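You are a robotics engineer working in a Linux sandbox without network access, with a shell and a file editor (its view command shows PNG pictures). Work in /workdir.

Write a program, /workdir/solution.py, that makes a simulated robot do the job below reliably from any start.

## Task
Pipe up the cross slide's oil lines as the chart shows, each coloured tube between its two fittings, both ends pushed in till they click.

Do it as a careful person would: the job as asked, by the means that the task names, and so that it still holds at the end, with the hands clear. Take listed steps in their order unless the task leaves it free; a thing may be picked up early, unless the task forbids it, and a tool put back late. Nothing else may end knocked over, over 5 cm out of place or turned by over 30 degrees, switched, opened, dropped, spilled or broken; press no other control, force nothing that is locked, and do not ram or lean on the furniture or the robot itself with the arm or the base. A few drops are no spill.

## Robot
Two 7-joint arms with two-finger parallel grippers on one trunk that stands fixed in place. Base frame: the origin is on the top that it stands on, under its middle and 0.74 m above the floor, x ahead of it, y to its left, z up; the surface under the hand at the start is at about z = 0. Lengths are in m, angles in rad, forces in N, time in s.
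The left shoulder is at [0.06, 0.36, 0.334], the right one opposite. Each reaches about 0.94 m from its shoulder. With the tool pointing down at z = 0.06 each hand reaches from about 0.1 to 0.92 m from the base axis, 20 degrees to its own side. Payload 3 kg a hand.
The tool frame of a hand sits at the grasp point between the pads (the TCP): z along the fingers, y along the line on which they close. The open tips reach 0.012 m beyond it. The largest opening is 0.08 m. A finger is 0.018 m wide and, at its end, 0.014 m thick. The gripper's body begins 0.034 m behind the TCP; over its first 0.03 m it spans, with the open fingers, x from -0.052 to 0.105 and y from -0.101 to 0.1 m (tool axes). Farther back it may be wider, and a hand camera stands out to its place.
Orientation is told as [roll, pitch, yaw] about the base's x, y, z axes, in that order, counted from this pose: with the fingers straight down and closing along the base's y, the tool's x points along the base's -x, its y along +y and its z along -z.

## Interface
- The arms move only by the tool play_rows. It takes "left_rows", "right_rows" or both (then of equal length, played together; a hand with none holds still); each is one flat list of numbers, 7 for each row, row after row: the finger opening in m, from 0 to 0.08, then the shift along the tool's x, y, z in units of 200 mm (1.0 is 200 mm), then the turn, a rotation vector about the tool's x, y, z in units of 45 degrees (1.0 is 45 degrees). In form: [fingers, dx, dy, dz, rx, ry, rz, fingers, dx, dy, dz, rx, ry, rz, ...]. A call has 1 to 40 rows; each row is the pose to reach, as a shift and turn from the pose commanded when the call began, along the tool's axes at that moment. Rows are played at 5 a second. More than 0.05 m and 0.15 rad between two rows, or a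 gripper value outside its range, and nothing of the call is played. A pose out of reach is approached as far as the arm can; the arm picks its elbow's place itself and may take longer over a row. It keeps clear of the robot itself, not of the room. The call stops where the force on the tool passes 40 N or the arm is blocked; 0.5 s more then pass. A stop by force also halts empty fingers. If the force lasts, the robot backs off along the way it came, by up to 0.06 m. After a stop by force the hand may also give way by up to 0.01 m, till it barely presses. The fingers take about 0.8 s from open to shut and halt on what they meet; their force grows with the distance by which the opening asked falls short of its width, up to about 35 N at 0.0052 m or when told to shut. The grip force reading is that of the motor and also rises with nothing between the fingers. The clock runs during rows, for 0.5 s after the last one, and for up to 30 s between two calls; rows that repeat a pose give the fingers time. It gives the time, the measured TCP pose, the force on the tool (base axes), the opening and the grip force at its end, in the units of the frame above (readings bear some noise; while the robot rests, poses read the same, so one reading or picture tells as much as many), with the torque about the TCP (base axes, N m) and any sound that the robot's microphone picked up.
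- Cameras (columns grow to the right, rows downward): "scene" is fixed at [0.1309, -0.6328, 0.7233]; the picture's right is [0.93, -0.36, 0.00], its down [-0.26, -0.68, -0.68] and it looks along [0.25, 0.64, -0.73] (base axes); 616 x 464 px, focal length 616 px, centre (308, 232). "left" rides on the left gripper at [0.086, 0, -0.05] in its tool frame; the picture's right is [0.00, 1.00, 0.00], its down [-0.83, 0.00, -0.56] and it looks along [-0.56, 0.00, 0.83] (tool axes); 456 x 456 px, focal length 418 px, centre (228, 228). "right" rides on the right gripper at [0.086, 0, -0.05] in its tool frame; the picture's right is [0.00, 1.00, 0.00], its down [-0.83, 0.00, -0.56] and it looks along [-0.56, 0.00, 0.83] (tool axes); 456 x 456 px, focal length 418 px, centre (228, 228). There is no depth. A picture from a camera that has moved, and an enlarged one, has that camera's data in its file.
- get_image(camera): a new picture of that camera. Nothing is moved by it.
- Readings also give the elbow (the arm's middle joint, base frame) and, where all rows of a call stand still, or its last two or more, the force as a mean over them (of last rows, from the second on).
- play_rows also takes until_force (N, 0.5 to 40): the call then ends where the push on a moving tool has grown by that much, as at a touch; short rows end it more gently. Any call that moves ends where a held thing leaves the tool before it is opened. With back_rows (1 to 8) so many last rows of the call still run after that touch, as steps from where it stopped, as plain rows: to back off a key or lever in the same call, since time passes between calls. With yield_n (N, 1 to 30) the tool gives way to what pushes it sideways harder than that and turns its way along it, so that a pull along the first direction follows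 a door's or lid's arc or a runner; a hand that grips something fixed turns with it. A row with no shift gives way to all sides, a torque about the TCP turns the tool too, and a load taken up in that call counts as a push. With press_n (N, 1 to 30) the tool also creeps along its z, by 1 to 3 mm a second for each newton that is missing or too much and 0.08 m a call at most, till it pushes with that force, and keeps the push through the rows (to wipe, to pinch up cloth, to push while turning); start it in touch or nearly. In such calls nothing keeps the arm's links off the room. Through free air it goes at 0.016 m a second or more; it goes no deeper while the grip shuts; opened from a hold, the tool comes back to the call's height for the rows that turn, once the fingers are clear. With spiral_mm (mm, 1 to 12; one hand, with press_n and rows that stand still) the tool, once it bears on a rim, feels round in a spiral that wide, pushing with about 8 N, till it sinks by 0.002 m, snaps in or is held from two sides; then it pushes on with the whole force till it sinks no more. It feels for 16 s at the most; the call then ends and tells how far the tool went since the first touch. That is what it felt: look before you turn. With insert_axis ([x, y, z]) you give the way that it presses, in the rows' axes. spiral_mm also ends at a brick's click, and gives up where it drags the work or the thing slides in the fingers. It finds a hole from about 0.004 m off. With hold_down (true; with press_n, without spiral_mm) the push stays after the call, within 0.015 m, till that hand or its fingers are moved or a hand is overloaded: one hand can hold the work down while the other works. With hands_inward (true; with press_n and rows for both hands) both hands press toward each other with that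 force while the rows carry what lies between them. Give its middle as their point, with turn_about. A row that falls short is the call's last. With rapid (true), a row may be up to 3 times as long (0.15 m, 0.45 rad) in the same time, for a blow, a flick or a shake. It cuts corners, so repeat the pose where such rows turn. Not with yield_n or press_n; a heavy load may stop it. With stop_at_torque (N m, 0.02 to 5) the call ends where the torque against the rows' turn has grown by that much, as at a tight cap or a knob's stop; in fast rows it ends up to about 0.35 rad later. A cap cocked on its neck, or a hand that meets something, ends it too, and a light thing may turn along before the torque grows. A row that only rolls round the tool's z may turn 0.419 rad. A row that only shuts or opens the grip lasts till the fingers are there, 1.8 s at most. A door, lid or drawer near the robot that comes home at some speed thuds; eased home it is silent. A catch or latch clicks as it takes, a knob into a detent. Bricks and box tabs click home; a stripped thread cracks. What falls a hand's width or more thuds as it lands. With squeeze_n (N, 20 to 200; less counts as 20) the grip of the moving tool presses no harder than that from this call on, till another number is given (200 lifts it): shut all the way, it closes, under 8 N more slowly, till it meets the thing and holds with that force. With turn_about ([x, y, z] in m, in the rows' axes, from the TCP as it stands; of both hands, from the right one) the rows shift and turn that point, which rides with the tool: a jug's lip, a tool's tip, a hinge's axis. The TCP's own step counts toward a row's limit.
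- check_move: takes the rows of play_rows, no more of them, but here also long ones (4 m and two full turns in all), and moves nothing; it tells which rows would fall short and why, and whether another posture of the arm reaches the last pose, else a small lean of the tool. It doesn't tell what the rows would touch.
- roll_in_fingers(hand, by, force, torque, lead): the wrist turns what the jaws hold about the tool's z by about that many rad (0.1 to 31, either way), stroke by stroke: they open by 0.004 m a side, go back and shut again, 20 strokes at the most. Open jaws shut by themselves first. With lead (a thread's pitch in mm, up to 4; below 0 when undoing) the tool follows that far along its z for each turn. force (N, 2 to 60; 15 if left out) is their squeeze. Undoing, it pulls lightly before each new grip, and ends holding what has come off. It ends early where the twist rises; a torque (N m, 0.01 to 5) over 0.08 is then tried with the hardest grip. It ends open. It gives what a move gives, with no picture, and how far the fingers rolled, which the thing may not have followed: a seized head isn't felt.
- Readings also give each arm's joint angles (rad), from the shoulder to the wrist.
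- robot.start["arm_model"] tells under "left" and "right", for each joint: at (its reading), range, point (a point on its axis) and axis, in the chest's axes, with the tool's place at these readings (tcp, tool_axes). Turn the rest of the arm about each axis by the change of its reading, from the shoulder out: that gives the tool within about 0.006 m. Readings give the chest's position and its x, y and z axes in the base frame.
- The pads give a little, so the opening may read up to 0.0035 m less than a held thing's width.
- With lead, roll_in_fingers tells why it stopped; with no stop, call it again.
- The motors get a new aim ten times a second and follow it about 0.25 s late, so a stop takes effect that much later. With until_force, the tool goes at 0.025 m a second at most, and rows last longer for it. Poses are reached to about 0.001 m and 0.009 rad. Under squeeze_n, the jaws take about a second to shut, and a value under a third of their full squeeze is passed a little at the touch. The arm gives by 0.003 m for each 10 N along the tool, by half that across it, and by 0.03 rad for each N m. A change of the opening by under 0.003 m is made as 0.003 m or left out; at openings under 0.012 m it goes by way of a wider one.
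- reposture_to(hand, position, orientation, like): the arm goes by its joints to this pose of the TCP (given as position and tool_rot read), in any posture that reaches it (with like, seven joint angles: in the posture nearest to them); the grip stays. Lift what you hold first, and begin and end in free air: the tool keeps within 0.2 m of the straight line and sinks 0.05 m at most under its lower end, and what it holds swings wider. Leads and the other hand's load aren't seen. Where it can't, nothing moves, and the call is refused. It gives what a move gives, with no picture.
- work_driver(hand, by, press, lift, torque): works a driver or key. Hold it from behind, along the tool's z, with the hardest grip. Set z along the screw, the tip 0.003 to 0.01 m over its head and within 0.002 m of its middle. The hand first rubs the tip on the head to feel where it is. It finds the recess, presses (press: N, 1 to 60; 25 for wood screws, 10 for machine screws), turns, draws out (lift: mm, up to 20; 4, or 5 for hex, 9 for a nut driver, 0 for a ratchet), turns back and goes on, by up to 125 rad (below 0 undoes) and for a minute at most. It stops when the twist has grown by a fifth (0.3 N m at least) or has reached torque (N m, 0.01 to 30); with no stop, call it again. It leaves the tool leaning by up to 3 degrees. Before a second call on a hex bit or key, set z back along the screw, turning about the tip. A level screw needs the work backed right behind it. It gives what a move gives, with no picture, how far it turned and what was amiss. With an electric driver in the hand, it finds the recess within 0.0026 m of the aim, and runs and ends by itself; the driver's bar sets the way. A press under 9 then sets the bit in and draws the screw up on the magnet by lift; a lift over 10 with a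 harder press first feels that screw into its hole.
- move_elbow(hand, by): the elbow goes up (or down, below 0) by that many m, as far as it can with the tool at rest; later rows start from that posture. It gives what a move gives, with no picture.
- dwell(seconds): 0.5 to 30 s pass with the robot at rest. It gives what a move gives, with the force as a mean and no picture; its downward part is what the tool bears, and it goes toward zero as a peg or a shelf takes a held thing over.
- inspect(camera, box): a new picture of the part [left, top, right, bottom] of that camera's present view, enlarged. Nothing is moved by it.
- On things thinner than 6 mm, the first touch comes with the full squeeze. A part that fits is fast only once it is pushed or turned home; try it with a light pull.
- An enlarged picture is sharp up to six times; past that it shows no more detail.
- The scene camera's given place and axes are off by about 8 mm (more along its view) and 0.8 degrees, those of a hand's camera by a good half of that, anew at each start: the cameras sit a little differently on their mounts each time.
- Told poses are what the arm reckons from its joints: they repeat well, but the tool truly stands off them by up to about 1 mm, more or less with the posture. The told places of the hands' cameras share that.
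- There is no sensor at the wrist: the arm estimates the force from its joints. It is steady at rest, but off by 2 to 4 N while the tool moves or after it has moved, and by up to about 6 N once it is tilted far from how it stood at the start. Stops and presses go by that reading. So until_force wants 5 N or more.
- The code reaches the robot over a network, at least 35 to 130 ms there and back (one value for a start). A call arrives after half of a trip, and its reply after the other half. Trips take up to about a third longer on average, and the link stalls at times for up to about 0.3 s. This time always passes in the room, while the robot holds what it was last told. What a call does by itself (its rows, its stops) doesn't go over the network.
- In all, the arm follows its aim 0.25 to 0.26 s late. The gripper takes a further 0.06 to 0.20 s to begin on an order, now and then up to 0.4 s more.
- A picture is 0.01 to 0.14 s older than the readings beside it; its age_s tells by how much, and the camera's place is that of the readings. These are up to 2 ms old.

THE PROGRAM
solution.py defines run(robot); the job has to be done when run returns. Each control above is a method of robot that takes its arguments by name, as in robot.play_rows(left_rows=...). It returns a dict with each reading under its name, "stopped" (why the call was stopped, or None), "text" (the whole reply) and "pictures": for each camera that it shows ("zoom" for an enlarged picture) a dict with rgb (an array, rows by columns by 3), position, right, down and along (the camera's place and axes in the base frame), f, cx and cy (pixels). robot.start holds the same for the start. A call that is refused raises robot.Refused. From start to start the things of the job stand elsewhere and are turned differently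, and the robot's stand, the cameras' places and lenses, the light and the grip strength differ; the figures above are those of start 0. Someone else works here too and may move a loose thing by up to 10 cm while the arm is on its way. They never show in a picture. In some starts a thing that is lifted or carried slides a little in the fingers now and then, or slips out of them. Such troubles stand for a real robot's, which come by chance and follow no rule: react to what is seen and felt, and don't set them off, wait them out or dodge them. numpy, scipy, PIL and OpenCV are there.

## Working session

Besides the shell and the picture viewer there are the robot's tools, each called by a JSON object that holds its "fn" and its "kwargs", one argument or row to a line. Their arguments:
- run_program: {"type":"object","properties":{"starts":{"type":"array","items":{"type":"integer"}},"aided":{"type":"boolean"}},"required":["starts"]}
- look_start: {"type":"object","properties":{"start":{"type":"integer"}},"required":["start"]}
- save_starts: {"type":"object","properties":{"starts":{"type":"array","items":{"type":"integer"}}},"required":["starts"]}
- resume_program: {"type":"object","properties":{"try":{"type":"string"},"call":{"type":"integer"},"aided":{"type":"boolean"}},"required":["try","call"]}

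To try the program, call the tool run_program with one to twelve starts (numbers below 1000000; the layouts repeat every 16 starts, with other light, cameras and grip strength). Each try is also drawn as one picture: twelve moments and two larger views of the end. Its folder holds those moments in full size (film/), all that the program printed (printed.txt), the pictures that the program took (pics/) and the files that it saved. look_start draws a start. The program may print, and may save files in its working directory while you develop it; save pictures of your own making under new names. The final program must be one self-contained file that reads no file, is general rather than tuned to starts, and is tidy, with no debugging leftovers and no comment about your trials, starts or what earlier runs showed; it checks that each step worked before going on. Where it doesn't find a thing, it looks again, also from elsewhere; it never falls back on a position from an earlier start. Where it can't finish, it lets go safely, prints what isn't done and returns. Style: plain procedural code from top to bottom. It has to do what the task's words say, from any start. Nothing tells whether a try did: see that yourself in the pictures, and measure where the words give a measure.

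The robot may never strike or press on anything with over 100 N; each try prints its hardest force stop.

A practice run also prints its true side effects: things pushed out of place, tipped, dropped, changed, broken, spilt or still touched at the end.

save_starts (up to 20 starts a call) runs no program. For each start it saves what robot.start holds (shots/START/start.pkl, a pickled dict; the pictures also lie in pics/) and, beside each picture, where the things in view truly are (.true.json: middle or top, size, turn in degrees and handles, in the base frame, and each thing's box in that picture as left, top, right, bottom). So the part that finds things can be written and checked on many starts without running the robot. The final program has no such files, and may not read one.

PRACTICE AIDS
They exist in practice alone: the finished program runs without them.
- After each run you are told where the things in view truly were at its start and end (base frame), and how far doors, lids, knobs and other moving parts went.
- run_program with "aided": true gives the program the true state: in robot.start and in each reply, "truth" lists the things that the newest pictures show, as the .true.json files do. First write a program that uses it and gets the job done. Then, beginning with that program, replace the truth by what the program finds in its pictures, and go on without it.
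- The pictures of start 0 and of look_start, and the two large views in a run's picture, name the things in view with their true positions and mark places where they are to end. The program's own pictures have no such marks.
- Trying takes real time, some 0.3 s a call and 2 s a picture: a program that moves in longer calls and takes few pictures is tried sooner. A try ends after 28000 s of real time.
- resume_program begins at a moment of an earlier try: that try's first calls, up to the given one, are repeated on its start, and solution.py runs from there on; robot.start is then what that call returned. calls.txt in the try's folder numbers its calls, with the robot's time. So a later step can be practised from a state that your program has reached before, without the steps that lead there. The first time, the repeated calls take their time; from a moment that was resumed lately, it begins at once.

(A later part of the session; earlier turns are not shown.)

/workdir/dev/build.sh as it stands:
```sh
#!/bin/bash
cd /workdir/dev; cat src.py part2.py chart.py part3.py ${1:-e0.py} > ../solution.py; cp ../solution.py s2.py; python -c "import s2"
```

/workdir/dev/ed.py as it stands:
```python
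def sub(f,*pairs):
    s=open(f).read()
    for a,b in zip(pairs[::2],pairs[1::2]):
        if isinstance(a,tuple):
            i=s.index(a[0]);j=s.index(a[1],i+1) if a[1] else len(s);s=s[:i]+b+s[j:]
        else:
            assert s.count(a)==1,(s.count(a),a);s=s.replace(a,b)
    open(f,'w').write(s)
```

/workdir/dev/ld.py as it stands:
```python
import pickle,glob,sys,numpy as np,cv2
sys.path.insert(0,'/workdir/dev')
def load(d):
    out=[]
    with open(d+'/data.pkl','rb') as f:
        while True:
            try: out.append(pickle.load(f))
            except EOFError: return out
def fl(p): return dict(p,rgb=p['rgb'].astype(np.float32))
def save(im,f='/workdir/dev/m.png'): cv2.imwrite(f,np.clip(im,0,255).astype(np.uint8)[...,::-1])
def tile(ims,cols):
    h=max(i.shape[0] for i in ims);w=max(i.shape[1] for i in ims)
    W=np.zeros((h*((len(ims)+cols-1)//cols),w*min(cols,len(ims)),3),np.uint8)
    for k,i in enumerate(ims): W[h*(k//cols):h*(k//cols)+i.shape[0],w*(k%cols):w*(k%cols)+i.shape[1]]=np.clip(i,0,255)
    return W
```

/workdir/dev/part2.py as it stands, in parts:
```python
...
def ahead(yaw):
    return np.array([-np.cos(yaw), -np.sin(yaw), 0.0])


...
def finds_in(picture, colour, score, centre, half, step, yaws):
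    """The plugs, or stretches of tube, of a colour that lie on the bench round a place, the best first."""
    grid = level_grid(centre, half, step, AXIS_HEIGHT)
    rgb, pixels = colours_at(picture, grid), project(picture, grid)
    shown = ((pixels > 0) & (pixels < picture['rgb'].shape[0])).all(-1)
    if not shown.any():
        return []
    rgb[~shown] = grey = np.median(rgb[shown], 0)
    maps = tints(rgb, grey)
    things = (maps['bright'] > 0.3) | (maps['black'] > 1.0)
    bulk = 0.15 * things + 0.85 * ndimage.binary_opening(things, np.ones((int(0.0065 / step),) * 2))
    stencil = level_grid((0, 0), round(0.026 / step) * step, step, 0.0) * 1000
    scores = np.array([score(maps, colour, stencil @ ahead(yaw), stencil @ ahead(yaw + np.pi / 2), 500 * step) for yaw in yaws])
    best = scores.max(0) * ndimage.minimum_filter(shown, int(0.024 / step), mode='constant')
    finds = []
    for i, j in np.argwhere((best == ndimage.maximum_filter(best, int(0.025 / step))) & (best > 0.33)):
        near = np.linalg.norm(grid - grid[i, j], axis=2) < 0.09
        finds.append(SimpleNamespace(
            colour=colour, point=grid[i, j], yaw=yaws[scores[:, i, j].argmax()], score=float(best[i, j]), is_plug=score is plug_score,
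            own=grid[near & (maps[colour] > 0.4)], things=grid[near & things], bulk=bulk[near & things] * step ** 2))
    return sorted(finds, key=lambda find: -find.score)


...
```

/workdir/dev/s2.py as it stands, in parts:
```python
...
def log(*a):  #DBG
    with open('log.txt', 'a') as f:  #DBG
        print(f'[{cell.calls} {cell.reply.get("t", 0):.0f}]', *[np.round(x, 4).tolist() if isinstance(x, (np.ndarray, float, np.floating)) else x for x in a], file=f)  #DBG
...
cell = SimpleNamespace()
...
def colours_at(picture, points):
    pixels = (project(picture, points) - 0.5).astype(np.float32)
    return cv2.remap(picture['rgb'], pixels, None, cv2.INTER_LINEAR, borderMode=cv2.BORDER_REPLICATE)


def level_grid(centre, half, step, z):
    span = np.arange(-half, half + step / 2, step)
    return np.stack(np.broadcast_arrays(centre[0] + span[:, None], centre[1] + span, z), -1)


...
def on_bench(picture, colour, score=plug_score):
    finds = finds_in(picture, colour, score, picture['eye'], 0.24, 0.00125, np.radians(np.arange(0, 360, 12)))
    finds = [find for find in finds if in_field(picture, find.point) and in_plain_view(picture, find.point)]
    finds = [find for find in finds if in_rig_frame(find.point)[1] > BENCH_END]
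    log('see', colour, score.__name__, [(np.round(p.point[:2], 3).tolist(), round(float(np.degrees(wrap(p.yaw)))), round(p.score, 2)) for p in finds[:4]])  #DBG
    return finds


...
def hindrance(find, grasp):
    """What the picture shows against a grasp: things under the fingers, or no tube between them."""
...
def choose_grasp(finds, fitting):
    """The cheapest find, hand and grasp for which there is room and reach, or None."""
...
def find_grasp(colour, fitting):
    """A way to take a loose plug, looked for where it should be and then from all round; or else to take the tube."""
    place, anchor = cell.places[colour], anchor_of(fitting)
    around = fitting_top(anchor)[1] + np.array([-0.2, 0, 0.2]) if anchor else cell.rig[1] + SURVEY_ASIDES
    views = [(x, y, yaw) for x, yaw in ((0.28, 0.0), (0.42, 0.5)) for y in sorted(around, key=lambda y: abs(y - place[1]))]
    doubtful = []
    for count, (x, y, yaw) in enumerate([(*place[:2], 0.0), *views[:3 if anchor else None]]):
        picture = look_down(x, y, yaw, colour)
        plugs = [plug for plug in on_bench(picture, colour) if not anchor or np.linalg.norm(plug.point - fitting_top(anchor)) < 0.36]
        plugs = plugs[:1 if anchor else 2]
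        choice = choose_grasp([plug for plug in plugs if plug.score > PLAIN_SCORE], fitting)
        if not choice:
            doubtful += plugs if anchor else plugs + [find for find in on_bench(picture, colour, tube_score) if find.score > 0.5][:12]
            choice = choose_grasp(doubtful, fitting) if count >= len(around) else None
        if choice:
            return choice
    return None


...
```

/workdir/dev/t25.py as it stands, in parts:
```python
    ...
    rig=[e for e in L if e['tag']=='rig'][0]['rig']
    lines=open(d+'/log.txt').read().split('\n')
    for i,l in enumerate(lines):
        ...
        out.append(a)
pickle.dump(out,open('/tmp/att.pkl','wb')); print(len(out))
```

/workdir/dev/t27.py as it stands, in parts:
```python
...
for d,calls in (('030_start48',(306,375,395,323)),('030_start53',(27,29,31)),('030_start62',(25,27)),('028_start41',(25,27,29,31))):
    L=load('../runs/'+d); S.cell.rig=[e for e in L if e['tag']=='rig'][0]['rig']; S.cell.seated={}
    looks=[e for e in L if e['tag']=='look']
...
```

View /workdir/dev/m.png

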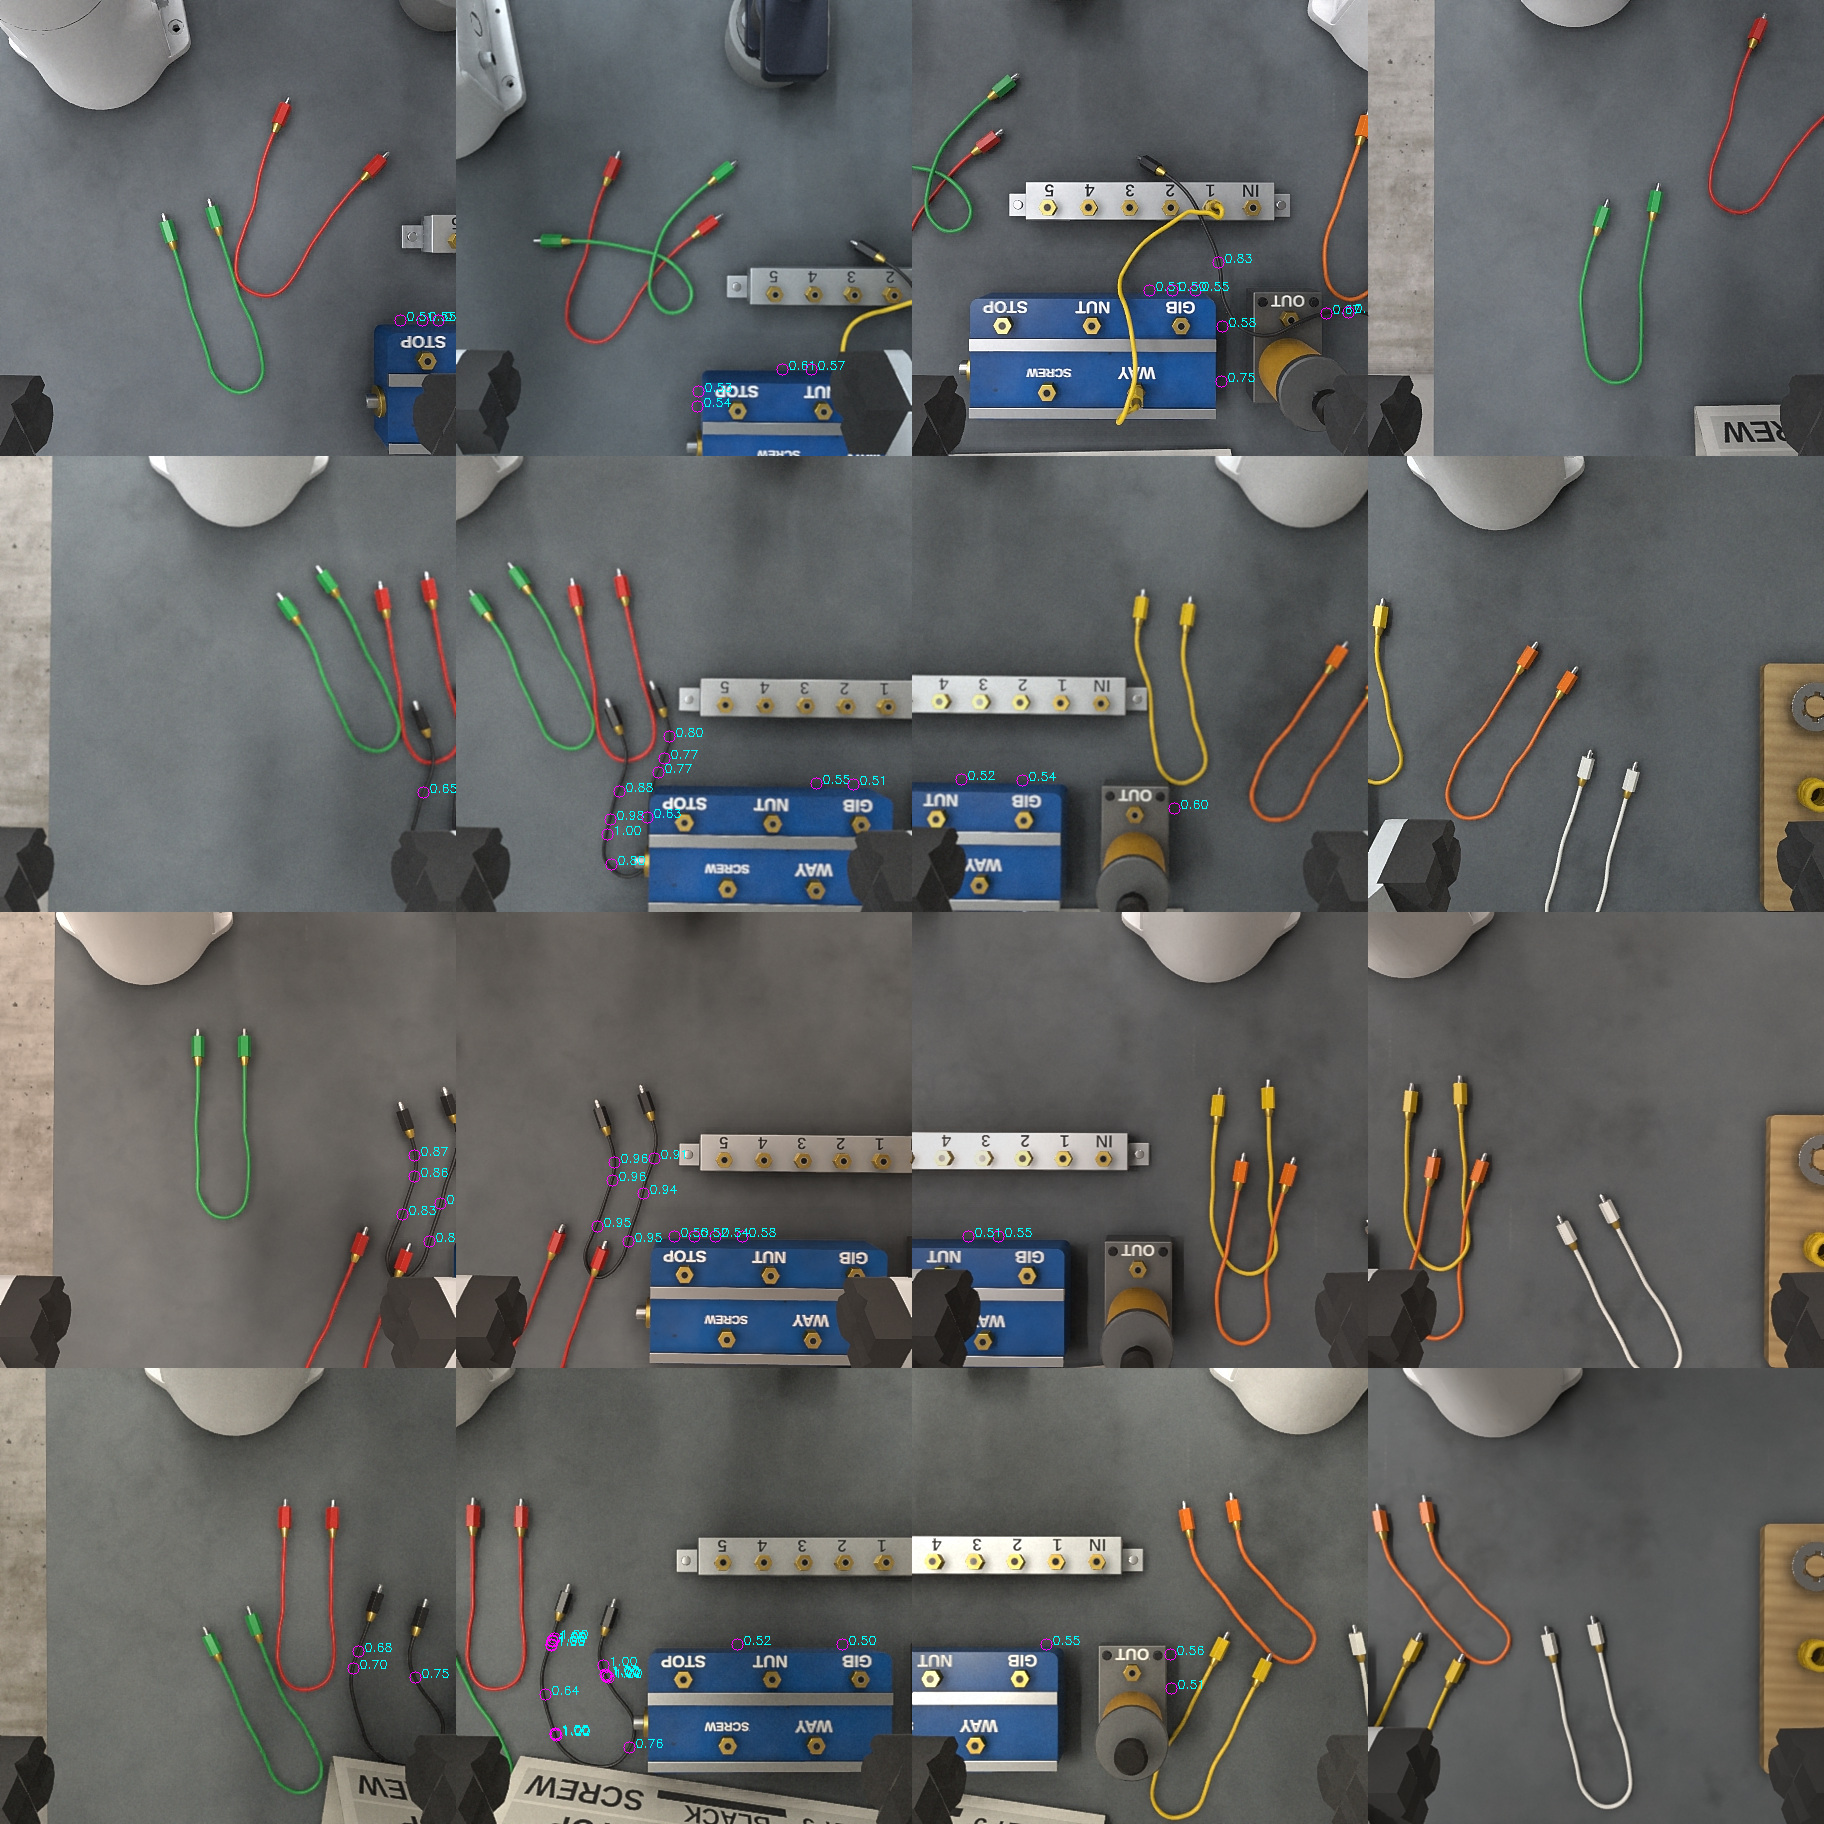

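```bash
cd /workdir/dev; python - <<'E'
from ed import sub
sub('part2.py',
'''        near = np.linalg.norm(grid - grid[i, j], axis=2) < 0.09
''','''        if any(np.linalg.norm(find.point - grid[i, j]) < 0.01 for find in finds):
            continue
        near = np.linalg.norm(grid - grid[i, j], axis=2) < 0.09
''')
sub('part3.py','if find.score > 0.5][:12]','if find.score > 0.6][:12]')
E
./build.sh; cat > t28.py <<'E'
from ld import *
import s2 as S,time,re
from types import SimpleNamespace
S.log=lambda *a:None
A=pickle.load(open('/tmp/att.pkl','rb'))
print('weak real',sorted((round(a['study']['plug'].score,2),a['study']['plug'].colour[0],round(a['study']['plugs'][0].score,2)) for a in A if a['study'] and a['study']['plugs'] and a['study']['plug'].score<0.52))
ims=[];n=0
for a in A:
    if not a['study'] or not a['study']['plugs']: continue
    f=a['study']['plug']
    if f.clutter<0.2 and a['w']: continue
    S.cell.rig=a['rig']; S.cell.seated={}; S.cell.failures=[]
    fit=[l.split()[4] for l in open('../runs/'+a['run']+'/log.txt') if '=====' in l and int(l[1:].split()[0])<=a['call']][-1]
    pic=fl(a['look']['pic']); t=time.time()
    plugs=[p for p in S.on_bench(pic,f.colour) if p.score>0.45][:2 if fit in('OUT',*'12345') else 1]
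    c=S.choose_grasp(plugs,fit); n+=1
    bad=a['high']>5 or not a['w']
    kind=lambda fw:'GIVE' if fw>0 else 'shift' if fw>-0.02 else 'neck'
    if bad or not c or kind(c[2].forward)!=kind(a['grasp'][0]):
        print(a['run'],a['call'],f.colour,fit,'was',kind(a['grasp'][0]),'BAD' if bad else 'ok','now',c and (kind(c[2].forward),c[1],np.round(c[2],2).tolist(),round(S.hindrance(c[0],c[2]),1)),round(time.time()-t,1))
        if c:
            g=c[2]; grid=S.level_grid(c[0].point,0.08,0.000625,S.AXIS_HEIGHT); im=S.colours_at(pic,grid)
            off=grid-c[0].point-g.forward*S.ahead(c[0].yaw); y=c[0].yaw+g.turn
            foot=(np.abs(off@S.ahead(y))<0.009)&(np.abs(np.abs(off@S.ahead(y+np.pi/2))-g.opening/2-0.007)<0.007)
            im[foot]=im[foot]*0.6+[0,0,100]; cv2.putText(im,a['run'][-2:]+' '+str(a['call'])+(' BAD' if bad else ''),(4,14),0,0.5,(255,255,255)); ims.append(im)
print(n); save(tile(ims,8))
E
python t28.py
```

```text
weak real [(0.34, 'b', 0.36), (0.35, 'b', 0.33), (0.37, 'b', 0.42), (0.37, 'b', 0.59), (0.37, 'b', 0.67), (0.38, 'b', 0.41), (0.38, 'b', 0.41), (0.38, 'b', 0.41), (0.38, 'b', 0.42), (0.39, 'b', 0.36), (0.4, 'b', 0.35), (0.41, 'y', 0.65), (0.41, 'y', 0.71), (0.42, 'b', 0.53), (0.42, 'r', 0.66), (0.42, 'y', 0.66), (0.42, 'y', 0.7), (0.43, 'b', 0.85), (0.44, 'b', 0.35), (0.44, 'b', 0.47), (0.44, 'y', 0.66), (0.45, 'o', 0.58), (0.46, 'b', 0.78), (0.46, 'r', 0.56), (0.46, 'y', 0.65), (0.46, 'y', 0.65), (0.46, 'y', 0.7), (0.46, 'y', 0.71), (0.47, 'b', 0.46), (0.47, 'g', 0.54), (0.47, 'o', 0.7), (0.47, 'r', 0.57), (0.47, 'w', 0.54), (0.47, 'y', 0.56), (0.47, 'y', 0.66), (0.48, 'b', 0.71), (0.48, 'b', 0.77), (0.48, 'o', 0.76), (0.48, 'r', 0.58), (0.48, 'r', 0.58), (0.48, 'y', 0.56), (0.48, 'y', 0.58), (0.48, 'y', 0.69), (0.48, 'y', 0.7), (0.49, 'o',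 0.62), (0.49, 'o', 0.73), (0.49, 'r', 0.72), (0.49, 'y', 0.73), (0.49, 'y', 0.75), (0.49, 'y', 0.79), (0.5, 'g', 0.58), (0.5, 'o', 0.56), (0.5, 'r', 0.63), (0.5, 'r', 0.66), (0.5, 'r', 0.74), (0.5, 'y', 0.69), (0.51, 'g', 0.58), (0.51, 'o', 0.66), (0.51, 'o', 0.75), (0.51, 'o', 0.77), (0.51, 'r', 0.64), (0.51, 'r', 0.77), (0.51, 'y', 0.73), (0.51, 'y', 0.8), (0.52, 'r', 0.75), (0.52, 'y', 0.67), (0.52, 'y', 0.69), (0.52, 'y', 0.77), (0.52, 'y', 0.77), (0.52, 'y', 0.79)]
028_start32 188 orange 4 was shift BAD now ('neck', 'left', [-0.04, 0.7, -0.35, 0.02, 3.2], np.float64(0.0)) 0.8
028_start32 195 orange 4 was shift BAD now ('neck', 'left', [-0.04, 0.7, -0.35, 0.02, 3.2], np.float64(0.0)) 0.8
028_start32 201 orange 4 was shift BAD now ('neck', 'left', [-0.04, 0.7, -0.35, 0.02, 3.2], np.float64(0.0)) 0.8
028_start32 207 orange 4 was shift BAD now ('neck', 'left', [-0.04, 0.7, -0.35, 0.02, 3.2], np.float64(0.0)) 0.8
028_start32 214 orange 4 was shift BAD now ('neck', 'left', [-0.04, 0.7, -0.35, 0.02, 3.2], np.float64(0.0)) 0.8
028_start32 220 orange 4 was shift BAD now ('neck', 'left', [-0.04, 0.7, -0.35, 0.02, 3.2], np.float64(0.0)) 0.8
028_start35 98 red OUT was GIVE BAD now ('GIVE', 'right', [0.01, 0.0, 0.0, 0.03, 0.0], np.float64(0.0)) 0.8
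028_start35 109 red OUT was shift BAD now ('GIVE', 'right', [0.01, 0.0, 0.0, 0.03, 0.0], np.float64(0.0)) 0.8
028_start35 120 red OUT was neck BAD now ('GIVE', 'right', [0.01, 0.0, 0.0, 0.03, 0.0], np.float64(0.0)) 0.8
028_start35 132 red OUT was neck ok now ('GIVE', 'right', [0.01, 0.0, 0.0, 0.03, 0.0], np.float64(0.0)) 0.8
028_start36 36 black 5 was GIVE BAD now ('GIVE', 'left', [0.01, 0.0, 0.0, 0.03, 0.0], np.float64(0.2)) 0.8
028_start36 81 black SCREW was GIVE ok now None 0.7
028_start36 393 orange 4 was shift BAD now ('neck', 'left', [-0.04, 0.7, 0.0, 0.02, 2.95], np.float64(0.0)) 0.8
028_start36 402 orange 4 was shift BAD now ('neck', 'left', [-0.04, 0.7, 0.0, 0.02, 2.95], np.float64(0.0)) 0.8
028_start38 165 yellow WAY was GIVE BAD now None 0.7
028_start38 182 yellow WAY was neck BAD now ('shift', 'left', [-0.0, 0.0, -0.7, 0.04, 1.89], np.float64(0.0)) 0.7
028_start38 230 yellow WAY was GIVE BAD now ('shift', 'left', [-0.0, 0.0, 0.0, 0.03, 1.4], np.float64(0.1)) 0.7
028_start38 241 yellow WAY was neck ok now ('shift', 'left', [-0.0, 0.0, 0.0, 0.03, 1.4], np.float64(0.8)) 0.7
028_start40 131 black SCREW was GIVE ok now None 0.7
028_start40 242 orange 4 was shift BAD now ('neck', 'left', [-0.04, 0.7, 0.0, 0.02, 2.95], np.float64(0.1)) 0.8
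028_start40 249 orange 4 was shift BAD now ('neck', 'left', [-0.04, 0.7, 0.0, 0.02, 2.95], np.float64(0.0)) 0.8
028_start41 57 orange 4 was GIVE ok now ('shift', 'left', [-0.0, 0.7, 3.14, 0.03, 2.22], np.float64(0.0)) 0.7
028_start44 178 orange 4 was GIVE BAD now ('GIVE', 'left', [0.01, 0.25, 0.0, 0.03, 0.5], np.float64(1.3)) 0.7
028_start47 369 green 2 was GIVE BAD now ('neck', 'right', [-0.04, 0.0, 0.0, 0.02, 2.6], np.float64(0.1)) 0.7
028_start47 380 green 2 was GIVE BAD now ('neck', 'right', [-0.04, 0.0, 0.0, 0.02, 2.6], np.float64(0.0)) 0.7
030_start48 90 yellow WAY was GIVE BAD now ('shift', 'right', [-0.0, 0.0, -0.35, 0.03, 1.64], np.float64(0.8)) 0.7
030_start48 101 yellow WAY was neck BAD now ('shift', 'right', [-0.0, 0.0, -0.35, 0.03, 1.64], np.float64(1.6)) 0.7
030_start48 114 yellow WAY was neck BAD now ('shift', 'right', [-0.0, 0.0, -0.35, 0.03, 1.64], np.float64(0.5)) 0.8
030_start48 127 yellow WAY was neck ok now ('shift', 'right', [-0.0, 0.0, -0.35, 0.03, 1.64], np.float64(1.3)) 0.8
030_start48 209 yellow WAY was GIVE BAD now ('GIVE', 'right', [0.01, 0.25, 0.0, 0.03, 0.5], np.float64(3.4)) 0.8
030_start48 220 yellow WAY was neck BAD now ('GIVE', 'right', [0.01, 0.25, 0.0, 0.03, 0.5], np.float64(0.0)) 0.7
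030_start48 233 yellow WAY was neck BAD now ('GIVE', 'right', [0.01, 0.25, 0.0, 0.03, 0.5], np.float64(0.0)) 0.7
030_start48 246 yellow WAY was neck ok now ('GIVE', 'right', [0.01, 0.25, 0.0, 0.03, 0.5], np.float64(0.6)) 0.7
030_start48 323 black 5 was neck BAD now None 0.7
030_start48 335 black 5 was neck BAD now None 0.7
030_start48 349 black 5 was neck BAD now None 0.7
030_start48 362 black 5 was neck BAD now None 0.7
030_start48 427 black 5 was neck BAD now None 0.7
030_start48 439 black 5 was neck BAD now None 1.2
030_start48 452 black 5 was neck BAD now None 0.7
030_start48 465 black 5 was neck BAD now None 0.7
030_start48 674 green 2 was GIVE BAD now ('GIVE', 'left', [0.01, 0.0, 0.0, 0.03, 0.0], np.float64(0.5)) 0.8
030_start48 691 green 2 was GIVE BAD now ('GIVE', 'left', [0.01, 0.0, 0.0, 0.03, 0.0], np.float64(1.0)) 0.8
030_start48 702 green 2 was neck ok now ('GIVE', 'left', [0.01, 0.0, 0.0, 0.03, 0.0], np.float64(1.1)) 0.7
030_start48 720 green 2 was GIVE BAD now ('GIVE', 'right', [0.01, 0.0, 0.0, 0.03, 0.0], np.float64(0.0)) 0.7
030_start48 765 green GIB was shift BAD now ('shift', 'right', [-0.0, 0.0, 0.7, 0.04, 1.89], np.float64(0.0)) 0.7
030_start48 780 green GIB was neck ok now ('shift', 'right', [-0.0, 0.0, 0.7, 0.04, 1.89], np.float64(0.0)) 0.8
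030_start48 946 black 5 was neck BAD now None 1.1
030_start48 958 black 5 was neck BAD now ('GIVE', 'right', [0.01, 0.0, 0.0, 0.03, 0.0], np.float64(0.0)) 0.8
030_start49 75 black SCREW was GIVE ok now None 0.7
030_start49 277 red IN was shift ok now None 0.7
030_start51 99 red OUT was GIVE BAD now ('GIVE', 'right', [0.01, 0.0, 0.0, 0.03, 0.0], np.float64(0.0)) 0.8
030_start52 36 black 5 was GIVE BAD now ('GIVE', 'left', [0.01, 0.0, 0.0, 0.03, 0.0], np.float64(0.4)) 0.8
030_start53 180 red OUT was GIVE BAD now ('GIVE', 'left', [0.01, 0.0, 0.0, 0.03, 0.0], np.float64(0.0)) 0.8
030_start55 189 black 5 was GIVE ok now ('shift', 'left', [-0.0, 0.0, 0.0, 0.03, 1.4], np.float64(0.0)) 0.8
030_start55 274 yellow 1 was GIVE ok now None 0.7
030_start57 55 orange 4 was GIVE BAD now ('shift', 'left', [-0.0, 0.0, 0.0, 0.03, 1.4], np.float64(0.0)) 0.8
030_start57 85 orange 4 was shift ok now None 0.7
030_start57 307 yellow WAY was GIVE BAD now ('GIVE', 'left', [0.01, 0.25, 0.0, 0.03, 0.5], np.float64(0.0)) 0.7
030_start57 484 red IN was GIVE BAD now ('GIVE', 'left', [0.01, 0.0, 0.0, 0.03, 0.0], np.float64(1.4)) 0.7
030_start57 501 red IN was neck ok now ('GIVE', 'left', [0.01, 0.25, 0.0, 0.03, 0.5], np.float64(0.7)) 0.7
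030_start58 196 orange STOP was GIVE ok now ('neck', 'right', [-0.06, 0.0, 0.0, 0.02, 3.0], np.float64(0.0)) 0.8
030_start58 416 green GIB was GIVE ok now ('shift', 'left', [-0.0, 0.35, -0.35, 0.03, 1.82], np.float64(0.0)) 0.7
030_start59 411 red IN was shift BAD now ('shift', 'left', [-0.0, 0.0, 0.35, 0.03, 1.64], 3.5) 0.8
030_start59 425 red IN was shift ok now ('GIVE', 'left', [0.01, 0.0, 0.0, 0.03, 0.0], np.float64(0.0)) 0.8
030_start62 167 yellow 1 was GIVE BAD now ('GIVE', 'right', [0.01, 0.25, 0.0, 0.03, 0.5], np.float64(1.2)) 0.8
030_start62 181 yellow 1 was GIVE BAD now ('GIVE', 'right', [0.01, 0.25, 0.0, 0.03, 0.5], np.float64(1.3)) 0.8
030_start62 192 yellow 1 was shift BAD now ('shift', 'left', [-0.0, 0.35, 0.7, 0.04, 2.06], np.float64(0.4)) 0.8
030_start62 203 yellow 1 was neck ok now ('shift', 'left', [-0.0, 0.35, 0.7, 0.04, 2.06], np.float64(0.4)) 0.8
030_start63 420 red OUT was GIVE BAD now ('GIVE', 'right', [0.01, 0.0, 0.0, 0.03, 0.0], np.float64(0.0)) 0.9
171
```

View /workdir/dev/m.png

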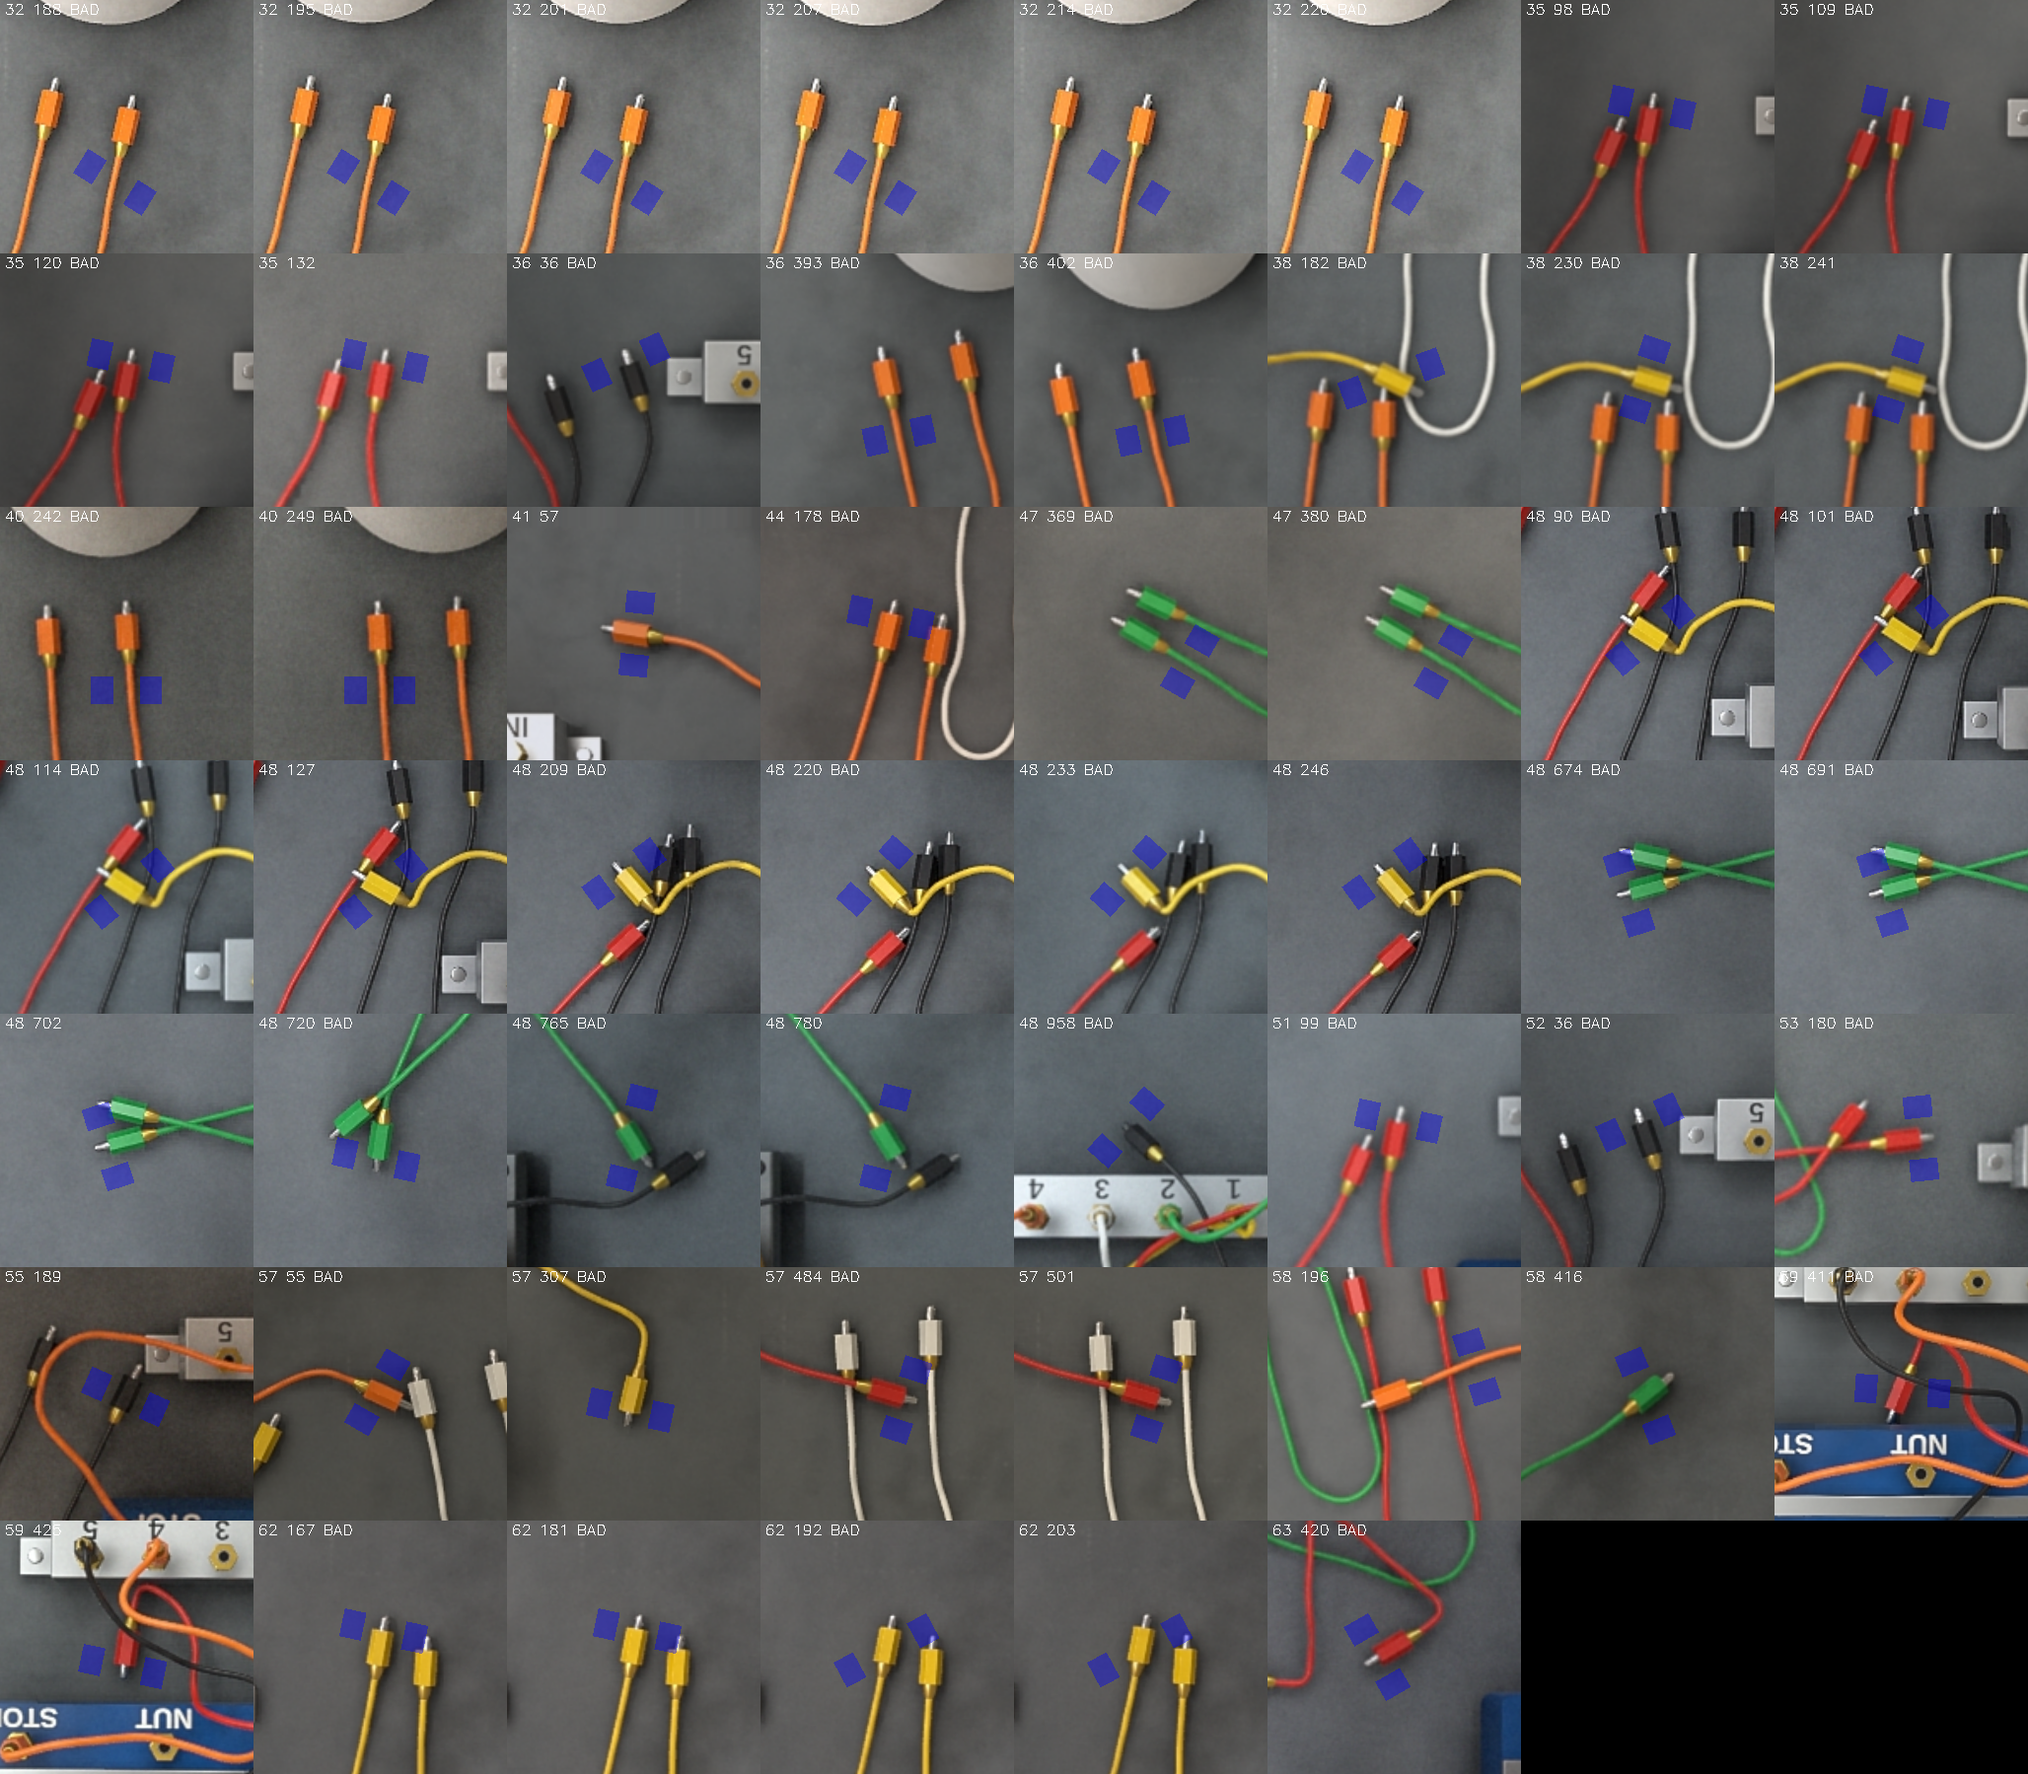

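```bash
cd /workdir; ls; ls dev; wc -l solution.py dev/src.py dev/part2.py dev/chart.py dev/part3.py; cat dev/build.sh
```

```text
dev
pics
runs
shots
solution.py
start0
att.py
build.sh
chart.py
data.py
e0.py
e1.py
e2.py
e3.py
e4.py
e5.py
e6.py
ed.py
er.py
geo.py
kin.py
land.py
ld.py
lg.sh
lib0.py
m.png
mkres.py
mock.py
mont.py
o0.png
o1.png
old
p1.py
p2.py
p3.py
p4.py
p5.py
p6.py
part2.py
part3.py
r1.py
r2.py
r3.py
r4.py
s2.py
scenes0.png
scenes1.png
scenes2.png
scenes3.png
seat.py
seat2.py
src.py
t1.py
t10.py
t11.py
t12.py
t13.py
t14.py
t15.py
t16.py
t17.py
t18.py
t19.py
t2.py
t20.py
t21.py
t22.py
t23.py
t24.py
t25.py
t26.py
t27.py
t28.py
t3.py
t4.py
t5.py
t6.py
t7.py
t8.py
t9.py
v.py
v2.py
v3.py
  1282 solution.py
   369 dev/src.py
   139 dev/part2.py
    93 dev/chart.py
   681 dev/part3.py
  2564 total
#!/bin/bash
cd /workdir/dev; cat src.py part2.py chart.py part3.py ${1:-e0.py} > ../solution.py; cp ../solution.py s2.py; python -c "import s2"
```

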